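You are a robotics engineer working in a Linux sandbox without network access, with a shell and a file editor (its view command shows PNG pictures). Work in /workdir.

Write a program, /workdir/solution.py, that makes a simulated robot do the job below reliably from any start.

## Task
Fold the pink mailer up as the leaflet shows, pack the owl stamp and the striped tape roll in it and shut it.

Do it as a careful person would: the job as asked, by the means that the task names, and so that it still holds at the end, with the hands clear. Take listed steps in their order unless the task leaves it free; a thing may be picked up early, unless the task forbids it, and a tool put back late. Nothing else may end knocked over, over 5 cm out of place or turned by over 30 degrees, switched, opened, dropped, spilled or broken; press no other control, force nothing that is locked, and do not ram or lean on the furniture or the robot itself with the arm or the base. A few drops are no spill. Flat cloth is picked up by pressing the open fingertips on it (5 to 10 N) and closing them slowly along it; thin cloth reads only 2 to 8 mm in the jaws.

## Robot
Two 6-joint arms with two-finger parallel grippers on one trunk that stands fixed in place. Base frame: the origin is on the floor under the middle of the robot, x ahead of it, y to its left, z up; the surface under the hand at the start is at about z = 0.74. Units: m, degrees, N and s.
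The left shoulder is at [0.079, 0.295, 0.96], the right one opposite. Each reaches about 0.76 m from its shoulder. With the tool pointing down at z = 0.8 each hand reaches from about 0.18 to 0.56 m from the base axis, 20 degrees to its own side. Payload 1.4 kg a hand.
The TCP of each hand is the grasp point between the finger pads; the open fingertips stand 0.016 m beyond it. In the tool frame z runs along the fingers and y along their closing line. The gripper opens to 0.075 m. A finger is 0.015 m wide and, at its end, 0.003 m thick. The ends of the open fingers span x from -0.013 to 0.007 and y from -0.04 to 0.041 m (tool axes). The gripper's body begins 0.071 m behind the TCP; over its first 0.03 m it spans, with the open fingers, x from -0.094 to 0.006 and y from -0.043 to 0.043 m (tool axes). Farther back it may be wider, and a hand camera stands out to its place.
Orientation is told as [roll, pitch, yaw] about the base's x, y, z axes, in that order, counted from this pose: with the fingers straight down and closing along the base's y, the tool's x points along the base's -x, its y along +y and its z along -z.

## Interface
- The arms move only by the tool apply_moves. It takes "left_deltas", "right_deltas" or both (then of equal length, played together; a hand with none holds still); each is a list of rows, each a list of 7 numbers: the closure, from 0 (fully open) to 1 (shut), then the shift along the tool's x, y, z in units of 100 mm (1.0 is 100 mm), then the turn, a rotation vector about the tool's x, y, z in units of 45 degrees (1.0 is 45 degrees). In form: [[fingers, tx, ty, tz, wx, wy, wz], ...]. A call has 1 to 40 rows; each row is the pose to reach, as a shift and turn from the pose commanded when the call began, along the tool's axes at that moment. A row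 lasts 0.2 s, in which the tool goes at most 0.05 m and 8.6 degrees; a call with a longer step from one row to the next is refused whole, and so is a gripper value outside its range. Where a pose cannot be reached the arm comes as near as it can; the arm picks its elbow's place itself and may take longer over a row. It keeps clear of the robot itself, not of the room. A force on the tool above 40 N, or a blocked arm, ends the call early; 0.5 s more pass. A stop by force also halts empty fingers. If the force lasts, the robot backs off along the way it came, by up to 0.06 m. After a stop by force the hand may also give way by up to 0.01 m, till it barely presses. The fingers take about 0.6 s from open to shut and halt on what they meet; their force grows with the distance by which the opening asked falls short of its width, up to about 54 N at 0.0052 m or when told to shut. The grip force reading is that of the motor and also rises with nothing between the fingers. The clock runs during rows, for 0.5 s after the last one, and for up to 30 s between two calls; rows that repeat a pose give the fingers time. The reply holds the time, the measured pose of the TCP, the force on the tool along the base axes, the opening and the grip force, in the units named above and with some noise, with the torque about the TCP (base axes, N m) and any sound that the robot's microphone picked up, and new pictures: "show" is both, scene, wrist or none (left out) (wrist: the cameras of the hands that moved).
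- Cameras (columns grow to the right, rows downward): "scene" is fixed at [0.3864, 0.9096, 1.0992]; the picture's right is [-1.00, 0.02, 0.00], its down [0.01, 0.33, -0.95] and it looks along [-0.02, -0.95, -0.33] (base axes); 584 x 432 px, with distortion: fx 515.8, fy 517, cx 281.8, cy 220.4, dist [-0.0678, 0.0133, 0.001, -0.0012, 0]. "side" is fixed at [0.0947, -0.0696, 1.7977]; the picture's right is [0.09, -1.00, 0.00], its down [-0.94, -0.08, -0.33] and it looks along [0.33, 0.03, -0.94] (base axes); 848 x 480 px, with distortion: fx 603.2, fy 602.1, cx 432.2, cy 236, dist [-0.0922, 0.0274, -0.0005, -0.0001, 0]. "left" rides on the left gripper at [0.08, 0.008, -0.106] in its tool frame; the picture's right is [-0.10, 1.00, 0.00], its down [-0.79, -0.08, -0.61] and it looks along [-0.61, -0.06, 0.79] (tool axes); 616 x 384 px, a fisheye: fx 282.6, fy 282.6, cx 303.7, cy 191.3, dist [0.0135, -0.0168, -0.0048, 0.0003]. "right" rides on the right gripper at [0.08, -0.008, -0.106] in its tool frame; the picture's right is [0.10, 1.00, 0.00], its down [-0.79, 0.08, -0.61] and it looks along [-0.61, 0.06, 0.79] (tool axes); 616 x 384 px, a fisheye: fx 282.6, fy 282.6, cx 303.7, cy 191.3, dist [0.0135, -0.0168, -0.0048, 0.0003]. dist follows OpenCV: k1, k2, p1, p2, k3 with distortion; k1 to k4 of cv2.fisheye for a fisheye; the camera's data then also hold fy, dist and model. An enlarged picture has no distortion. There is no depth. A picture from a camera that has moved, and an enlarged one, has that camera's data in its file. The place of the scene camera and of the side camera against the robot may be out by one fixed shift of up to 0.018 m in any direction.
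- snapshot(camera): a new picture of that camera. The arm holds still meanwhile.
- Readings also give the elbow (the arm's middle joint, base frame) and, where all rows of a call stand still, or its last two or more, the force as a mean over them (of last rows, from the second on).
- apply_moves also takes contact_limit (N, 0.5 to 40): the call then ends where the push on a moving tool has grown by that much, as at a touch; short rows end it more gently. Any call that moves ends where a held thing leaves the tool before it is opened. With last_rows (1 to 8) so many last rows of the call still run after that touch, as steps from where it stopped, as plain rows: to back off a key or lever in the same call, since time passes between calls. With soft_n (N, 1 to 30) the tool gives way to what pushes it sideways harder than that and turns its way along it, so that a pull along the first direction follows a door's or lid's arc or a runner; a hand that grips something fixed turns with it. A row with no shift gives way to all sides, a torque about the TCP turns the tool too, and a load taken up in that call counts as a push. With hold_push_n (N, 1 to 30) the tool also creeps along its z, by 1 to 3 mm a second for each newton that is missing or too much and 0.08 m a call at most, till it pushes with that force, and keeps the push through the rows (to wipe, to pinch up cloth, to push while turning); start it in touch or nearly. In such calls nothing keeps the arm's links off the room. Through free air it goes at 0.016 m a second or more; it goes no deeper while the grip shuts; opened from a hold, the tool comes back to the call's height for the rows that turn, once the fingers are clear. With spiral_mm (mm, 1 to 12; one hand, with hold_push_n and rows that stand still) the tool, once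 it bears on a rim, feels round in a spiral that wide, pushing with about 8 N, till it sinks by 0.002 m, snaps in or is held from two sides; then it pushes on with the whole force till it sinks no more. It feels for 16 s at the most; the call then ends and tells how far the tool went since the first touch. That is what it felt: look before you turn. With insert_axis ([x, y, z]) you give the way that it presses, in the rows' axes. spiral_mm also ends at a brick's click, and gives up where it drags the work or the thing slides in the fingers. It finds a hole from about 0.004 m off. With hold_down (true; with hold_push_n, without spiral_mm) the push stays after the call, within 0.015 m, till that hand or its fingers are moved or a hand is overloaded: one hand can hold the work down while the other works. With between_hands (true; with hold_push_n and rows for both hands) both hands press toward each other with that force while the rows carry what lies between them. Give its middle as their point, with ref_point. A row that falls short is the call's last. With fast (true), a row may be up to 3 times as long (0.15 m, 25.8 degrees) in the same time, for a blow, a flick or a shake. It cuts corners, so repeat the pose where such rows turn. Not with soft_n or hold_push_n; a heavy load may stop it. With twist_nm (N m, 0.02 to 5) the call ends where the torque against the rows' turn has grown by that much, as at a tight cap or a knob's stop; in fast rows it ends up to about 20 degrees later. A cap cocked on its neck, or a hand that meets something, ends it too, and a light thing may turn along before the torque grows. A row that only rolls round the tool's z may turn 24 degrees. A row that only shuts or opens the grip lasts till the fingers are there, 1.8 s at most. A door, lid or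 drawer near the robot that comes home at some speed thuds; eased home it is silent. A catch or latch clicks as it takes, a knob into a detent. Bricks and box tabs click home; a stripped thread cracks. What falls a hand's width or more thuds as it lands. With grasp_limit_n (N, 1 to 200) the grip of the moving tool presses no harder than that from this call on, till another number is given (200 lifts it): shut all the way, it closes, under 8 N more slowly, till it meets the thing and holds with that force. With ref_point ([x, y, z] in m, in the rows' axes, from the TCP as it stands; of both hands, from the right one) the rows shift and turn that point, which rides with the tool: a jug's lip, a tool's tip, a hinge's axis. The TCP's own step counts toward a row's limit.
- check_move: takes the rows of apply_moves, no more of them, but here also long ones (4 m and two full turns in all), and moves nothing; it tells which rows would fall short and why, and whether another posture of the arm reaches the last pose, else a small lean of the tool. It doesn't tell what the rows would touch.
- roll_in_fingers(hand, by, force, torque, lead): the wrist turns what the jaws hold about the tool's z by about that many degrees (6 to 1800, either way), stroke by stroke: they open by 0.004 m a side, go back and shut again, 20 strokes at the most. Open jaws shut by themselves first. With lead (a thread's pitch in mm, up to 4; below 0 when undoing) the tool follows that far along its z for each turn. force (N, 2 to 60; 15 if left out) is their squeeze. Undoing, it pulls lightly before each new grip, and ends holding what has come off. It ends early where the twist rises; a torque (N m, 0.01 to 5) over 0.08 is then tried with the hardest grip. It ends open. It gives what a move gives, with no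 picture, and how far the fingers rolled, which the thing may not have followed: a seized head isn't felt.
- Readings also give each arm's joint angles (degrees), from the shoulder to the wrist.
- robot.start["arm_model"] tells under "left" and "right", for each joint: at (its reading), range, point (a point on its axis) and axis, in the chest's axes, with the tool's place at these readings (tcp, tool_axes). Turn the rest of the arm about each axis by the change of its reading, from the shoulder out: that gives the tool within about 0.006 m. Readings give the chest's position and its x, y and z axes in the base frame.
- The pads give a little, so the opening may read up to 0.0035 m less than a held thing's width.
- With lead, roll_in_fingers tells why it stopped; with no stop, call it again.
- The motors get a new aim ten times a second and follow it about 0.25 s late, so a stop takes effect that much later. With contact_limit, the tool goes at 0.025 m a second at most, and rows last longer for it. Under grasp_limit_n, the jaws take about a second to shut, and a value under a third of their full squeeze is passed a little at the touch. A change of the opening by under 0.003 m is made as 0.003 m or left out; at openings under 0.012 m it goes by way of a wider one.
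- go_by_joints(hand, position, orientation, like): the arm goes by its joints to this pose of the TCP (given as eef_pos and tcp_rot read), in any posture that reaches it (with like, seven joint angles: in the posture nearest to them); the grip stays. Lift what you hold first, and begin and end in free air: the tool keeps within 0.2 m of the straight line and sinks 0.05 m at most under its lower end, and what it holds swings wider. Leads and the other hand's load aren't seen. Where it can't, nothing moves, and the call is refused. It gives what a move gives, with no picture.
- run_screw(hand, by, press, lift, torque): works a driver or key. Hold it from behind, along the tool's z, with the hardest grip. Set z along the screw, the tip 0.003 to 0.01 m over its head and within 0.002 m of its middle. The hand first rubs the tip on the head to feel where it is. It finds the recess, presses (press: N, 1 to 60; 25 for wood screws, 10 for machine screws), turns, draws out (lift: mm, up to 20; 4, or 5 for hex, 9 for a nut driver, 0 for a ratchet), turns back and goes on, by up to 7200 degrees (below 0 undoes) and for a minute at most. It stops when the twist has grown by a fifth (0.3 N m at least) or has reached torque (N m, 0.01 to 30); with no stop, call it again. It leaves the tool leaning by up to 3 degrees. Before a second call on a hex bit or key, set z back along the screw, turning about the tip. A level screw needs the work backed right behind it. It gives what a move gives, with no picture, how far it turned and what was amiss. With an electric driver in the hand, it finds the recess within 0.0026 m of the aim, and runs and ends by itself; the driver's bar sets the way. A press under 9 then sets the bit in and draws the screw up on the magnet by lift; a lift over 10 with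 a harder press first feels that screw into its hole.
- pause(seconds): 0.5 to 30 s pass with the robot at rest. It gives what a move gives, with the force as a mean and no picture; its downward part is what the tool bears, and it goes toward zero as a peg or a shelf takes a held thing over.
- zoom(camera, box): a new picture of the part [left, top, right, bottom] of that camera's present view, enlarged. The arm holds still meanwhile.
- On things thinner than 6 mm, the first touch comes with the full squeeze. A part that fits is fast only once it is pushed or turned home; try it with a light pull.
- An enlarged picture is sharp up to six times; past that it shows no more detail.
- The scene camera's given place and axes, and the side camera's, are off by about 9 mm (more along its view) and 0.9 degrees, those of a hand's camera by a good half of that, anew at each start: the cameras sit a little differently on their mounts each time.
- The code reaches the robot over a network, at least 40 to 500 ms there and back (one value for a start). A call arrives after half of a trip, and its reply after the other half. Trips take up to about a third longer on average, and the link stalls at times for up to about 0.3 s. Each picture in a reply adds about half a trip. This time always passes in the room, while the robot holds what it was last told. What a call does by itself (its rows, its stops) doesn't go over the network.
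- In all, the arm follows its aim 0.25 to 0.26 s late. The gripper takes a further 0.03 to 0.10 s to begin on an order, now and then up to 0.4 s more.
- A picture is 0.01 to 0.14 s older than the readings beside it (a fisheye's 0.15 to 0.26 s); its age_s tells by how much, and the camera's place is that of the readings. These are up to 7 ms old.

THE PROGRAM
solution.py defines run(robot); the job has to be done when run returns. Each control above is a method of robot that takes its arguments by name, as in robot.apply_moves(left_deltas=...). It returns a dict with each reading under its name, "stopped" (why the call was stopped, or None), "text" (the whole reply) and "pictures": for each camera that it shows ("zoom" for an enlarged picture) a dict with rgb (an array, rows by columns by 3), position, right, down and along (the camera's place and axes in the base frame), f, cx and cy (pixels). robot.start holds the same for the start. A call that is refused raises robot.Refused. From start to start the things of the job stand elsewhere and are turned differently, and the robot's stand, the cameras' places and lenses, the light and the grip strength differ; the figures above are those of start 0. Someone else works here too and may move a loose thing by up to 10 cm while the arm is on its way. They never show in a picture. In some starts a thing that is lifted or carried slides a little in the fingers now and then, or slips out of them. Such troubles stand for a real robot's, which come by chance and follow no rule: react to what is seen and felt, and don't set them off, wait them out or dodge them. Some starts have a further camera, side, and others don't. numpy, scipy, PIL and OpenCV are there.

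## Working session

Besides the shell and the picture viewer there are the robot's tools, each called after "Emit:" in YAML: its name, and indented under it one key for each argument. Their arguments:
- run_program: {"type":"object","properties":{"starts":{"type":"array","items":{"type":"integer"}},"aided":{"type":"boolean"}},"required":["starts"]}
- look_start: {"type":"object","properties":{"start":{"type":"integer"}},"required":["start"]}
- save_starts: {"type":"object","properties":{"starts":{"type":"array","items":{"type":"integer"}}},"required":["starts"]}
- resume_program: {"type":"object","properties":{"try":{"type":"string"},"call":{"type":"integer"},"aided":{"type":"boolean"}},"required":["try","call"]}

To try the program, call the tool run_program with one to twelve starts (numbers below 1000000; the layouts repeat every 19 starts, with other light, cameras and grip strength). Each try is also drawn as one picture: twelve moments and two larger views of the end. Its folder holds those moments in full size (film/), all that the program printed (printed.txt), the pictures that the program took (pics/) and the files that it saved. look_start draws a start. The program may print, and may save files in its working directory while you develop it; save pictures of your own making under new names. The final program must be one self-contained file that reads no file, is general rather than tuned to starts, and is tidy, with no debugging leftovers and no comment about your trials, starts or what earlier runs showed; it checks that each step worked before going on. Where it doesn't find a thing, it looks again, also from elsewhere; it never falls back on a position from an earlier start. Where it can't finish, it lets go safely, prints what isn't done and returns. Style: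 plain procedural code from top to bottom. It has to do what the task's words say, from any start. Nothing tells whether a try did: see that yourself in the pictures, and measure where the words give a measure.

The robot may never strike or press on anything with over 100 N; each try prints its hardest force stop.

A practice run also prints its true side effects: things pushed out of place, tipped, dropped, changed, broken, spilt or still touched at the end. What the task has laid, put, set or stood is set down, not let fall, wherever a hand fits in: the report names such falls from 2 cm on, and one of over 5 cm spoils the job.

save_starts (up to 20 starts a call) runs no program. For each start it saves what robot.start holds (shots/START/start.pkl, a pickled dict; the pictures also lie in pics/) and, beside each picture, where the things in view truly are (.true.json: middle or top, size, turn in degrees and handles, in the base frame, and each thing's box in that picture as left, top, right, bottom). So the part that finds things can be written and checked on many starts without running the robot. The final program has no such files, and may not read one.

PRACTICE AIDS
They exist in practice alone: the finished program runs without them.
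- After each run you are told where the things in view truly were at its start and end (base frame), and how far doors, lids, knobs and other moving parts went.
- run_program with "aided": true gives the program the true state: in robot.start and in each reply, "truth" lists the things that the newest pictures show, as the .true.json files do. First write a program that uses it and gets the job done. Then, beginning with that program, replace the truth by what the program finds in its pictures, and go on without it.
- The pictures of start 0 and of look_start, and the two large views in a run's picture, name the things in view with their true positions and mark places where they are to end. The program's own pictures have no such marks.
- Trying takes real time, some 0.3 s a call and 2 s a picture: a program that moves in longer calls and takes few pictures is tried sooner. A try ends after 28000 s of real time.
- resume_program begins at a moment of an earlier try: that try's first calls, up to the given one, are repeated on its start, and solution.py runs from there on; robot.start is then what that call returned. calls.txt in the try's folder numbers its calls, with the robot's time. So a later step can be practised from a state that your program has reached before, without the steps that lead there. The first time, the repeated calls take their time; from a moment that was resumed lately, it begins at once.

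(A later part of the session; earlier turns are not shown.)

```bash
cd /workdir; ls; ls runs | tail -20; wc -l dev/p/*.py; cat dev/tr.sh dev/lg.sh dev/sd.sh
```

```text
__pycache__
dev
m.png
m0.png
m1.png
pics
runs
shots
solution.py
start0
059_start63
059_start64
059_start68
059_start69
059_start71
059_start72
059_start73
059_start74
060_start76
060_start78
060_start79
060_start81
060_start84
060_start85
060_start86
060_start88
060_start89
060_start91
060_start93
060_start94
   494 dev/p/core.py
    80 dev/p/dbg.py
    41 dev/p/dry.py
     9 dev/p/edges.py
    25 dev/p/ev1.py
    38 dev/p/ev2.py
    16 dev/p/ev3.py
    31 dev/p/fake.py
    15 dev/p/feas.py
   125 dev/p/find.py
    13 dev/p/lib.py
    35 dev/p/m1.py
    62 dev/p/main.py
   103 dev/p/model.py
   501 dev/p/ops.py
   142 dev/p/pack.py
   161 dev/p/place.py
    33 dev/p/plans.py
    20 dev/p/rep.py
     6 dev/p/rs.py
   168 dev/p/see.py
     4 dev/p/sub.py
     9 dev/p/t1.py
     6 dev/p/t2.py
   148 dev/p/vis.py
   155 dev/p/world.py
    35 dev/p/x1.py
    13 dev/p/x2.py
  2488 total
#!/bin/bash
# tr.sh RUN [nth trouble] [lines]: the lines before a trouble
f=/workdir/runs/$1/log.txt; n=$(grep -n "^Trying" $f | sed -n "${2:-1}p" | cut -d: -f1); head -$n $f | grep -v "MSG.*left the tool" | tail -${3:-14} | sed -E 's/ +/ /g; s/ t[0-9]+ / /; s/ box [0-9-]+,[0-9-]+,[0-9-]+,0//; s/ o0.0 g[0-9]+//' | cut -c1-${W:-140}
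#!/bin/bash
# lg.sh RUN from to [t]  : log lines between calls; t = keep track lines
awk -v a=$2 -v b=$3 -v t=$4 '{ if ($1 ~ /^[0-9]+$/) c=$1; if (c>=a && c<=b && $1!="item" && $1!="places" && (t!="" || $2!="t")) print }' /workdir/runs/$1/log.txt | grep -v "MSG.*left the tool" | sed -E 's/ +/ /g; s/ t[0-9]+ / /' | cut -c1-${W:-170}
#!/bin/bash
# first side attempt of a run: sd.sh RUN [t]
f=/workdir/runs/$1/log.txt; a=$(grep "MARK fold the front ears" $f | tail -1 | cut -d' ' -f1); b=$(awk -v a=$a '$1>a && ($2=="TROUBLE" || $2=="=="){print $1; exit}' $f)
./lg.sh $1 $a $b $2 | awk '/go .*raise_ways/{p=1} p' | sed -E 's/ box [0-9-]+,[0-9-]+,[0-9-]+,0//'
```

```bash
cd /workdir/dev/p; cat ops.py
```

```text
# ---------------------------------------------------------------- folding flaps

CREASE_STIFFNESS = 1.9


def kept(angle):
    """The fold that a crease keeps after it was bent this far."""
    return 0.575 * max(angle - 9, 0)


def moment(name, angle):
    """What it takes to hold a crease at this angle."""
    if name == 'front wall':
        return 0.22 * ramp(angle - S.angles[name], 0, 12)
    return CREASE_STIFFNESS * PANELS[name].width * np.radians(max(0, angle - max(S.angles[name], kept(angle))))


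def side_of(name):
    return SIDE[name.split()[0]]


def flip_ways(name, at, sign, lean):
    hinge, out, _, axis = crease(name, at)
    behind = 0.01 if name in INNER_WALLS else 0.008
    span = PANELS[name].length + behind
    grip = grip_for(span + 0.005)
    R = rot(axis, -np.degrees(CARD / span) - 0.5) @ frame(rot(out, lean) @ -UP, sign * axis)
    finger = -np.sign(R[:, 1] @ out)
    tip = np.array([corner(R, -UP)[0], finger * HALF_OPEN * (1 - grip), 0.016])
    place = hinge - behind * out + HALF * UP
    ways = [way(place + z * UP, R, grip, tip) for z in (0.06, 0.005, -0.003)]
    ways.append(way(place + 0.25 * span * out - 0.002 * UP, R, grip, tip - 0.25 * span * finger * V, -17 * UP))
    tip = tip * [1, 0, 1] + finger * (span / 2 + 0.001) * V
    ways += [way(place - 0.001 * out, rot(axis, a) @ R, grip, tip, -17 * UP) for a in np.linspace(3, 45, 8)]
    return ways + [shifted(ways[-1], 0.04 * (UP - ways[-1].pose[:3, 2]))], abs(lean) * 1e-4


def flip(names):
    """One finger presses behind a flat flap's crease, the other grips its edge, and the hand tips the flap up."""
    def jobs():
        spots = {name: [0.0775] if name in BACK_EARS else [-0.028, 0.028] if name in INNER_WALLS else [-0.045, 0.045] for name in names}
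        return [(options(flip_ways, product([name], spots[name], (1, -1), LEANS), card_but()), None) for name in names]

    o, _ = plan(jobs)
    S.folds = o.choice[:1]
    h, ways = approach(o)
    settle(h, ways[1])
    follow(0.003, rest=1, **{h: ways[2]})
    follow(0.005, rest=1, **{h: ways[3]})
    line('press', h, ways[1].point, h, ways[1].point * [1, -1, 1])  #D
    ways[3].grip += 0.25
    follow(rest=1, limit=11, **{h: ways[3]})
    line('grip', h, ways[4].point)  #D
    length = PANELS[o.choice[0]].length
    for w, gap in zip(ways[4:-1], np.interp(range(8), [0, 4, 7], [S.last[h + '_opening'] - 0.0015, length - 0.004, length - 0.006])):
        w.grip = grip_for(gap)
    follow(0.02, 6.5, limit=20, **{h: ways[4:-1]})
    line('turn', h, ways[4].point)  #D
    R, wide = ways[-2].pose[:3, :3], min(S.last[h + '_opening'] / 2 + 0.004, HALF_OPEN)
    tip = ways[-2].point * [1, 0, 1] + np.sign(ways[-2].point[1]) * wide * V
    free = way(in_box(h, tip - np.sign(tip[1]) * 0.004 * V), R, grip_for(2 * wide), tip)
    follow(rest=1, limit=200, **{h: pushing(free, -6 * UP)})
    follow(**{h: [shifted(free, z * UP) for z in (0.015, 0.06)]})
    expect(o.choice[0], kept(38), 5)
    check(h, *S.folds)


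def sweep_ways(name, at, tilt, lean, roll, end):
    """The shut fingers get under a raised flap, lift its edge with their side and push it over with their tip."""
    hinge, out, up, axis = crease(name, at)
    length, begin = PANELS[name].length, S.angles[name]
    R = frame(-up - np.tan(np.radians(tilt)) * out + np.tan(np.radians(lean)) * axis, -out) @ rot(UP, roll)
    tip = corner(np.eye(3), R.T @ rot(axis, 90 - tilt) @ up)
    shank = unit(np.array([0.0065 if tip[0] > 0.004 else tip[0] * 1.2, tip[1] * 2.2, 0]) - tip)
    rise = R @ shank
    steep = np.degrees(np.arctan2(rise @ up, rise @ out))
    floor = 0.002 + (R @ (tip - corner(R, -up))) @ up
    ways = []
    for a in np.linspace(begin, end, 2 + int((end - begin) / 8)):
        along, normal = rot(axis, a) @ out, rot(axis, a) @ up
        if a < steep:
            deep = np.clip((length * along @ up - floor) / (rise @ up), 0.003, 0.013)
            point, radius, push = tip + shank * deep, length, rot(axis, steep) @ up
        else:
            point, radius, push = corner(R, normal), length - 0.013, normal
        ways.append(way(hinge + radius * along - HALF * normal, R, 1., point, moment(name, a) / radius * push / (push @ normal)))
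    ways = [shifted(ways[0], 0.02 * out + 0.035 * up), shifted(ways[0], 0.015 * out + 0.002 * up), *ways]
    return ways if steep < 70 else None, steep * 2e-4 + abs(lean) * 1e-4


def sweep_job(name):
    if name == 'front wall':
        spots, end, holds = (-0.045, -0.025, 0.025, 0.045), 134, [(u * U + 0.032 * V, U) for u in (-0.04, 0, 0.04)]
    else:
        spots, end, holds = [0.0775], 165, [(-side_of(name) * u * U + 0.083 * V, across) for u in (0.01, 0.03, 0.05) for across in (U, V)]
    swept = [card_points(carried(name), **{name: a}) for a in (70, 100, 130, 150, 165)]
    return (options(sweep_ways, product([name], spots, (25, 35, 45), range(-30, 31, 15), range(-90, 91, 30), [end]), card_but(carried(name)), most=200),
            options(press_ways, [(*spot, 0.6, sign, lean, 17) for spot, sign, lean in product(holds, (1, -1), range(-30, 31, 10))], card_but((), *swept)))


def sweep(names):
    """Folds a raised flap far over, so that it springs back to upright, while the other hand holds the blank down."""
    o, helper = plan(lambda: [sweep_job(name) for name in names])
    name, at, end = o.choice[0], o.choice[1], o.choice[-1]
    S.folds = carried(name)
    hold(helper)
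    h, ways = approach(o)
    hinge, out, up, axis = crease(name, at)
    settle(h, ways[1], 0.0015)
    track(h, ways[2:])
    if name == 'front wall':
        # Its ears meet the blank now, so the wall takes a firm push and some time.
        last = ways[-1]
        follow(0.002, **{h: [way(hinge + rot(axis, a) @ (apply(last.pose, last.point) - hinge), last.pose[:3, :3], 1., last.point,
                                 min(12, 5 + a) * unit(-up - 0.35 * out)) for a in range(5, 26, 5)]})
        line('hard', h, last.point, helper.hand, TIP)  #D
        note(S.robot.pause(seconds=30))
        line('waited', h, last.point)  #D
        for ear in FRONT_EARS:
            expect(ear, -22, 10)
    S.trim[h] *= 0
    back = [pushing(w, w.force * t) for w, t in zip(ways[::-1], np.linspace(1, 0, 1 + int((end - kept(end) + 12) / 8)))]
    follow(0.008, **{h: back + [shifted(back[-1], 0.015 * out + 0.01 * up), shifted(back[-1], 0.03 * out + 0.06 * up)]})
    expect(name, 89, 6)
    let_go(helper.hand)
    check(h, *S.folds)


def curl_ways(name, at, radius, sign, lean):
    """One open finger takes a flap round its upright crease; then both pinch it against the panel that it hangs on."""
    hinge, out, up, axis = crease(name, at)
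    rising = axis * np.sign(axis @ UP)
    c, s = cs(lean)
    R = frame(-c * rising - s * out, sign * (c * out - s * rising))
    finger, ways = np.sign(R[:, 1] @ up), []
    ahead = R.T @ -out * 0.018 * np.tan(np.radians(max(0, 41 - lean))) * (sign > 0)
    for a in [*np.arange(S.angles[name], 150, 12), 158]:
        along, normal = rot(axis, a) @ out, rot(axis, a) @ up
        place = hinge + radius * along - HALF * normal
        grip = grip_for(radius + 0.018 if a < 100 else (place - hinge) @ up + HALF + 0.003 * ramp(a, 140, 100))
        push = moment(name, a) / radius * normal
        ways.append(way(place, R, grip, corner(R, normal, grip, finger) + ahead * ramp(a, 0, 25), push if a < 100 else (push @ out) * out))
    ways.append(way(hinge - radius * out + 0.003 * up, R, 1., corner(R, -out) * [1, 0, 1] + ahead))
    behind = shifted(ways[0], (0.018 * cs(min(S.angles[name], 0))[1] - 0.011) * up)
    return [shifted(behind, -0.03 * R[:, 2] - 0.015 * up), shifted(behind, -0.015 * R[:, 2] - 0.005 * up), behind, *ways], 0.3 * np.linalg.norm(ahead)


def curl_job(name):
    at, radius, held, spots, force, most = ((-0.0856, 0.033, 'front wall', (0.022, 0.04), 12, 80.5) if name in FRONT_EARS
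                                            else (0.1745, 0.038, 'tuck flap', (0, 0.02, 0.04), 2, 180))
    swept = [card_points([name], **{name: a}) for a in (45, 90, 135, 172)]
    touched = [name, PANELS[name].parent, held]
    holds = product([held], [-side_of(name) * u for u in spots], (1, -1), range(-60, 61, 15), [force], [most])
    return (options(curl_ways, product([name], [at], [radius], (1, -1), range(0, 91, 15)), card_but(touched), np.concatenate([card_points(touched), *swept])),
            options(clamp_ways, holds, card_but([held], *swept), card_points([held])))


def curl(names):
    """Folds a flap on an upright panel right over while the other hand steadies the panel."""
    o, helper = plan(lambda: [curl_job(name) for name in names])
    name, held = o.choice[0], helper.choice[0]
    S.folds, set_before = [held, name], S.angles[held]
    hold(helper)
    expect(held, min(set_before, helper.choice[-1]), 3)
    check(helper.hand)
    h, ways = approach(o)
    follow(0.01, **{h: ways[1]})
    settle(h, ways[2], 0.002)
    track(h, ways[3:-1])
    follow(0.005, rest=3, **{h: ways[-1]})
    line('pinched', h, ways[-1].point, helper.hand, TIP)  #D
    S.trim[h] *= 0
    back = [pushing(w, NO_FORCE) for w in ways[3:-1][:-8:-1]]
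    follow(0.008, **{h: back + [shifted(back[-1], -0.07 * back[-1].pose[:3, 2])]})
    let_go(helper.hand)
    expect(name, 93, 6)
    expect(held, min(set_before, helper.choice[-1] + 7.5), 2)
    check(h, name)


# ---------------------------------------------------------------- back wall and sides

SQUARE = 88


def raise_ways(ear, at, sign, lean, fold, end):
    """The hand takes a back ear and turns the back wall up by it, bearing down on the base."""
    hinge, out, up, axis = crease(ear, at)
    along, free, back = rot(axis, fold) @ out, rot(axis, S.angles[ear]) @ out, np.cross(up, U)
    c, s = cs(lean)
    R = frame(-c * along - s * back, sign * back)
    ways = [way(hinge + r * free, R, 0.5) for r in (0.07, 0.056)] + [way(hinge + 0.024 * along, R, grip) for grip in (0.5, 1.)]
    hinge, out, up, axis = crease('back wall', side_of(ear) * 0.065)
    for a in np.linspace(S.angles['back wall'], end, 10)[1:]:
        pose, lever = swung(ways[3], hinge, axis, a - S.angles['back wall']).pose, np.interp(a, [50, 87], [0.06, 0.0264])
        place = hinge - lever * V
        ways.append(way(place, pose[:3, :3], 1., apply(np.linalg.inv(pose), place), -moment('back wall', a) / lever * UP))
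    return ways, abs(fold - 88) * 1.5e-4 + max(0, 87 - end) * 1e-3


def raisings(ear, spots, ends):
    moving = carried('back wall')
    return options(raise_ways, product([ear], spots, (-1, 1), range(12, 61, 8), (100, 88, 76), ends), card_but(moving), moved=card_points(set(moving) - {ear}))


def raise_wall(o):
    """Turns the back wall up and notes the way back down to where it will stay."""
    begin, end = S.angles['back wall'], o.choice[-1]
    h, ways = approach(o)
    settle(h, ways[1], 0.002)
    follow(0.005, rest=1, **{h: ways[2:4]})
    line('clamped', h, TIP)  #D
    S.holding[h] = [pushing(w, w.force * ramp(a, kept(end), end)) for w, a in zip(ways[:2:-1], np.linspace(end, begin, 10)) if a > kept(end) - 4]
    follow(0.008, 3, rest=1, **{h: ways[4:]})
    line('raised %s' % np.round(apply(ways[-1].pose, TIP) * 1000), h, TIP)  #D
    return h, ways[-1]


def hold_wall_up(o):
    """Raises the back wall till it is seen to stand square, for else it or its ears are in the way of the sides."""
    (h, w), (hinge, _, _, axis) = raise_wall(o), crease('back wall')
    expect('back wall', SQUARE, 3)
    expect(o.choice[0], o.choice[4], 4)
    for _ in range(3):
        check(h, 'back wall')
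        if -3.5 < S.angles['back wall'] - SQUARE < 3:
            return
        w = swung(w, hinge, axis, np.clip(SQUARE - S.angles['back wall'], -4, 5))
        follow(0.004, 2, rest=1, **{h: w})
    raise Trouble('the back wall does not stand up')


def free_ear(h):
    S.holding[h] = None
    draw_back(h, 0.5, 0.032, 0.03)


def crease_back_wall(_):
    """Stands the back wall up and lets it spring back half way."""
    o, _ = plan(lambda: [(raisings(ear, [0.076], (87, 72)), None) for ear in BACK_EARS])
    S.folds = ['back wall', o.choice[0]]
    h, _ = raise_wall(o)
    note(S.robot.pause(seconds=30))
    line('waited', h, TIP)  #D
    let_go(h)
    line('down', h, TIP)  #D
    free_ear(h)
    expect('back wall', kept(o.choice[-1]), 5)
    expect(o.choice[0], S.angles[o.choice[0]], 5)
    check(h, *S.folds)


def side_panels(side):
    return [side + k for k in (' outer wall', ' wall top', ' inner wall')]


# Stages of rolling a side: steps, the three folds, the finger's place on the inner wall, its push on that and inward,
# the hand's tilt and the other finger's distance from the outer wall.
ROLL = [(2, 2, 9, 36, 0.047, 1.5, 0, 45, 0.01),
        (5, 48, 10, 36, 0.047, 1.2, 0, 24, 0.01),
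        (4, 88, 3, 21, 0.01, 1.8, 0, 22, 0.014),
        (2, 92, 15, 36, 0.015, 6.5, 1, 22, 0.012),
        (2, 91, 45, 38, 0.016, 7, 2, 22, 0.012),
        (1, 91, 60, 38, 0.016, 7.5, 3, 22, 0.0035),
        (3, 91, 100, 38, 0.016, 8, 2.5, 15, 0.003),
        (2, 90, 70, 27, 0.018, 4, 1.5, 15, 0.006),
        (2, 88, 64, 25, 0.05, 1.5, 0, 15, 0.008),
        (2, 90, 88, 32, 0.052, 2.8, 0, 3, 0.003),
        (3, 90, 96, 61, 0.054, 2.8, 0, -6, 0.002),
        (2, 90, 79, 89, 0.054, 0, 0, -3, 0.002),
        (2, 90, 70, 110, 0.054, 0, 0, 0, 0.002)]
SCRAPE = 5
DOUBLE_WALL = (0.0098, 0.0094)


def side_ways(side, at, sign, lean, steepest):
    """One finger lifts a side flap and takes it over the ears; the other comes down outside, and both pinch the double wall."""
    names, (outer, _, inner) = side_panels(side), [PANELS[k] for k in side_panels(side)]
    out, axis = outer.out, outer.axis
    upright, ways = frame(rot(out, lean) @ -UP, sign * axis), []
    finger = -np.sign(upright[:, 1] @ out)
    now, stages = [S.angles[k] for k in names], [np.array([0, 0, 0, 0.047, 0, 0, 45, 0.01])]
    for steps, *stage in ROLL:
        stages += list(np.linspace(stages[-1], stage, steps + 1)[1:])
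    if sum(now) < 140:
        stages = [[*np.maximum(stage[:3], np.add(now, [0, 0, 8 * (i > 0)])), *stage[3:]] for i, stage in enumerate(stages)]
    else:
        # It has been rolled before and has sprung open: the outer finger stands it up again.
        stages = [stage for stage in stages[-10:-4] if sum(stage[1:3]) > sum(now[1:])] + stages[-4:]
        for a in np.linspace(min(now[0], 88), 90, 5):
            M, R = folded(names[0], a), rot(axis, -min(steepest, 15 + 0.7 * (90 - a))) @ upright
            ways.append(way(apply(M, outer.hinge + at * V + 0.05 * out - HALF * UP), R, 0.15, corner(R, M[:3, 2], 0.15, -finger), 1.5 * M[:3, 2]))
    for *folds, radius, force, inward, tilt, spare in stages:
        M, total = np.linalg.multi_dot([folded(k, a) for k, a in zip(names, folds)]), sum(folds)
        R, normal = rot(axis, -min(tilt, steepest)) @ upright, M[:3, 2]
        edge, shank = apply(M, inner.hinge + at * V + inner.length * out - HALF * UP), unit([0, 0.2 * finger, -1])
        if R @ shank @ normal > 0 and total < 90:
            floor = 0.002 + R @ (corner(R, normal) - corner(R, -UP)) @ UP
            place, along = edge, shank * np.clip((edge[2] - floor) / (R @ shank)[2], 0.003, inner.length - radius)
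        else:
            place, along = edge - (inner.length - radius) * M[:3, :3] @ out, 0
        grip = grip_for((outer.hinge - place) @ out / abs(R[:, 1] @ out) + spare)
        push = force * (normal if total < 180 else normal * UP) - inward * out
        ways.append(way(place, R, grip, corner(R, normal, grip, finger) + along, push))
    ways[-1].grip = grip_for(DOUBLE_WALL[0])
    ways.append(pushing(ways[-1], -9 * UP))
    return [shifted(ways[0], 0.02 * out + 0.035 * UP), shifted(ways[0], 0.018 * out + 0.002 * UP), *ways], abs(lean) * 5e-5


def side_job(side):
    """Till a side locks the back wall, the other hand holds that up by its far ear; then it holds the box by a wall."""
    far, inside = OTHER[side], [side + ' front ear', side + ' back ear']
    choices = product([side], (-0.028, -0.014, 0, 0.014), (1, -1), range(-30, 31, 10), (30, 45))
    workers = options(side_ways, choices, card_but(side_panels(side) + inside, **{'back wall': SQUARE}))
    if far not in S.locked:
        return workers, raisings(far + ' back ear', (0.086, 0.093), [SQUARE])
    front = product(['front wall'], [SIDE[far] * u for u in (0.02, 0.045)], (1, -1), range(-60, 61, 15), [10], [SQUARE])
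    flank = product([far + ' outer wall'], (-0.02, 0, 0.02), (1, -1), range(-60, 61, 15), [10])
    return workers, (options(clamp_ways, front, card_but(['front wall']), card_points(['front wall']))
                     + options(clamp_ways, flank, card_but(side_panels(far) + [far + ' front ear', far + ' back ear'])))


def roll_side(sides):
    """Rolls a side over the ears till its tab clicks into the slot."""
    o, helper = plan(lambda: [side_job(side) for side in sides])
    side, first = o.choice[0], not S.locked
    S.folds, S.clicks = ['back wall', side + ' outer wall'], 0
    if first:
        hold_wall_up(helper)
    else:
        hold(helper)
        check(helper.hand)
    try:
        roll(o)
    finally:
        if S.clicks:
            S.locked.append(side)
            S.folds = []
            for name, angle in zip(side_panels(side) + ['front wall', 'back wall'], (90, 88, 92, SQUARE, SQUARE)):
                expect(name, angle, 1.5)
            if first:
                S.holding[helper.hand] = [standing(helper.hand)]
    (free_ear if first else let_go)(helper.hand)
    check(helper.hand)


def roll(o):
    side = o.choice[0]
    h, ways = approach(o)
    settle(h, ways[1], 0.0015)
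    track(h, ways[2:-SCRAPE], 0.004, 3.5)
    S.trim[h] *= 0.3
    for w in ways[-SCRAPE:-1]:
        follow(0.004, 3, rest=1, **{h: w})
        line('scrape %s g%.1f' % (np.round(apply(w.pose, w.point) * 1000), S.last[h + '_grasp_force']), h, w.point)  #D
    for name, angle in zip(side_panels(side) + [side + ' front ear', side + ' back ear'], (90, 81, 99, 90, 90)):
        expect(name, angle, 1.5)
    seat_tab(h, ways[-1].pose[:3, :3])
    check(h, *[side + ' outer wall'] * (not S.clicks))
    if not S.clicks and S.angles[side + ' outer wall'] < 75:
        raise Trouble('the side has sprung open')
    for name, angle in zip(side_panels(side), (90, 88, 92)):
        expect(name, angle, 1)
    for _ in range(3):
        press_top(side, h)
        if S.clicks:
            return
    raise Trouble('the tab has not clicked')


def seat_tab(h, R):
    """The fingers slide down the loosely pinched double wall till its tab clicks into the slot."""
    S.trim[h] *= 0
    flat, low = in_box(h) * [1, 1, 0], corner(R, -UP)
    for i, gap in enumerate(DOUBLE_WALL):
        if S.clicks:
            break
        if i or in_box(h, low)[2] < 0.014:
            top = way(flat + 0.028 * UP, R, grip_for(0.016))
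            follow(0.006, **{h: [way(in_box(h), R, top.grip), top]})
            follow(rest=2, **{h: way(flat + 0.028 * UP, R, grip_for(gap))})
        begin = in_box(h)[2]
        for force in (4, 7, 10, 13):
            follow(0.004, rest=1, **{h: way(flat + (begin - 0.007) * UP, R, grip_for(gap), force=-force * UP)})
            line('slide %.1f %d g%.1f' % (gap * 1000, force, S.last[h + '_grasp_force']), h, TIP)  #D
            if in_box(h)[2] < begin - 0.007:
                break
        follow(0.01, **{h: way(in_box(h), R, grip_for(gap), force=-2 * UP)})
    free = way(in_box(h), R, grip_for(0.024))
    follow(0.01, **{h: [free, free, shifted(free, 0.075 * UP)]})


def press_top(side, h):
    """Presses the top of a double wall, which sends the tab right home."""
    spots = [SIDE[side] * 0.083 * U + v * V + 0.064 * UP for v in (-0.025, -0.01, 0.005)]
    presses = options(press_ways, product(spots, [V, U], [0.75, 1.], (1, -1), range(-30, 31, 10), [15]), card_but(side_panels(side)), hands=[h])
    found = [o for o in rated(presses, S.box) if (o.choice[1] is V) == (o.choice[2] < 1) and arm_room(o.balls, balls_now(OTHER[h])) > 0.008]
    if found:
        hold(found[0])
        let_go(h)


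# ---------------------------------------------------------------- the lid

def bend_ways(at, sign, lean, turn):
    """The hand takes the tuck flap and turns it over, bearing down on the lid and holding it back."""
    hinge, out, up, axis = crease('tuck flap', at)
    begin = S.angles['tuck flap']
    along, normal = rot(axis, begin) @ out, rot(axis, begin) @ up
    R = rot(normal, lean) @ frame(-along, sign * axis)
    ways = [way(hinge + 0.036 * along - z * R[:, 2], R, grip) for z, grip in ((0.055, 0.55), (0.038, 0.55), (0, 0.55), (0, 1.))]
    fold, rest = apply(np.linalg.inv(ways[3].pose), hinge), kept(turn) + 4
    for a, load in [(a, ramp(a, begin, begin + 20)) for a in np.linspace(begin, turn, 10)] + [(a, ramp(a, rest, turn)) for a in np.linspace(turn, rest, 5)[1:]]:
        ways.append(way(hinge + 0.006 * load * up, rot(axis, a - begin) @ R, 1., fold, -(2 + 3 * load) * out - 1.2 * load * up))
    free = way(apply(ways[-1].pose, TIP), ways[-1].pose[:3, :3], 0.55)
    return ways + [free, free, shifted(free, -0.05 * free.pose[:3, 2])], (104 - turn) * 4e-4 + abs(lean) * 2e-5


def bend_tuck(_):
    choices = list(product((-0.05, -0.03, 0, 0.03, 0.05), (1, -1), range(-90, 91, 15), (104, 96, 88)))
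    choices = [c for c in choices if abs(c[2]) < 70 or abs(c[0]) > 0.04]
    o, _ = plan(lambda: [(options(bend_ways, choices, card_but(['tuck flap']), most=300, least=0.006), None)])
    S.folds = ['lid']
    h, ways = approach(o)
    settle(h, ways[1], 0.002)
    follow(0.005, rest=1, **{h: ways[2:4]})
    line('clamped', h, TIP)  #D
    follow(0.004, 3, **{h: ways[4:14]})
    line('turned', h, ways[13].point)  #D
    note(S.robot.pause(seconds=30))
    line('waited', h, ways[13].point)  #D
    follow(0.006, 4, **{h: ways[14:]})
    expect('tuck flap', kept(o.choice[-1]), 6)
    expect('lid', S.angles['lid'] + 1, 3)
    loosen(0.01, 2)
    check(h, *S.folds)


def on_lid(lid, tuck, name, v):
    """A point on the outside of the lid or of the tuck flap, with the lid this far over from upright."""
    M = folded('back wall', S.angles['back wall']) @ folded('lid', lid + 90 - S.angles['back wall'])
    return apply(M if name == 'lid' else M @ folded(name, tuck), v * V)


# Stages of shutting: the lid's lean, the tuck flap's fold and the push down.
SHUT = [(7, 62, 1), (11, 78, 1.5), (15, 94, 2.5), (16, 106, 3), (17, 117, 3.5), (19, 128, 4), (28, 128, 4), (37, 128, 4.5), (46, 127, 4.5),
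        (54, 124, 5), (61, 119, 5), (68, 114, 5.5), (75, 107, 5.5)]
LID_TOP = 0.066


def close_ways(at, sign, lean, reach):
    """One fingertip presses the tuck flap down; the other meets the lid, and both pinch them into a roof and lead it in."""
    upright, ways = frame(rot(V, lean) @ -UP, sign * U), []
    rear = np.sign(upright[:, 1] @ V)
    lid, tuck = S.angles['lid'] + S.angles['back wall'] - 90, S.angles['tuck flap']

    def tips(place, tilt, gap, down, finger):
        return way(place + at * U, rot(U, tilt) @ upright, grip_for(gap), [corner(upright, -UP)[0], finger * gap / 2, 0.016], -down * UP)

    for a, t, down in [(lid, tuck, 0)] + [(max(a, lid + 3), max(t, tuck + 8) if a < 20 else t, down) for a, t, down in SHUT]:
        front = np.maximum(on_lid(a, t, 'tuck flap', 0.2495), [-1, -0.045, 0.069])
        span = on_lid(a, t, 'lid', 0.2135 - reach) - front
        tilt, gap = np.degrees(np.arctan2(span @ UP, span @ V)), np.linalg.norm(span) + 0.012 * ramp(t, 105, 80)
        ways.append(tips(front, max(tilt, -14), min(0.075, gap), down, -rear))
    for a, share in ((77, 0.8), (82, 0.4), (87, 0.1), (90, 0)):
        ways.append(tips(on_lid(a, 0, 'lid', 0.2135 - reach), tilt * share, gap + 0.012, 6, rear))
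    return [shifted(ways[0], 0.035 * UP), shifted(ways[0], 0.008 * UP), *ways], abs(lean) * 1e-4


def close_lid():
    o, _ = plan(lambda: [(options(close_ways, product((-0.015, 0, 0.015), (1, -1), range(-30, 31, 15), [0.045]), card_but(carried('lid') + ['front wall'])), None)])
    h, ways = approach(o)
    settle(h, ways[1], 0.002)
    track(h, ways[2:], 0.004)
    S.trim[h] *= 0
    follow(rest=2, **{h: pushing(ways[-1], -10 * UP)})
    line('pressed', h, ways[-1].point)  #D
    follow(0.01, **{h: [pushing(ways[-1], NO_FORCE), shifted(ways[-1], 0.06 * UP)]})
    return h, False


def press_lid():
    """Presses the lid near its tuck flap; tells with which hand, and whether it was felt to lie level with the walls."""
    spot = on_lid(S.angles['lid'] + S.angles['back wall'] - 90, 0, 'lid', 0.198) * [1, 1, 0] + (LID_TOP - CARD) * UP
    o, _ = plan(lambda: [(options(press_ways, product([spot], [U], [0.5], (1, -1), LEANS, [13]), card_but(carried('lid'))), None)])
    hold(o)
    level = in_box(o.hand, o.ways[1].point)[2] < LID_TOP + 0.001
    let_go(o.hand)
    return o.hand, level


def shut_lid(_):
    S.folds = ['lid']
    h, level = press_lid() if S.angles['lid'] > 78 else close_lid()
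    expect('lid', 90, 3)
    expect('tuck flap', 89, 2)
    loosen(0.01, 2)
    check(h, 'lid')
    S.shut = level and S.angles['lid'] > 78
```

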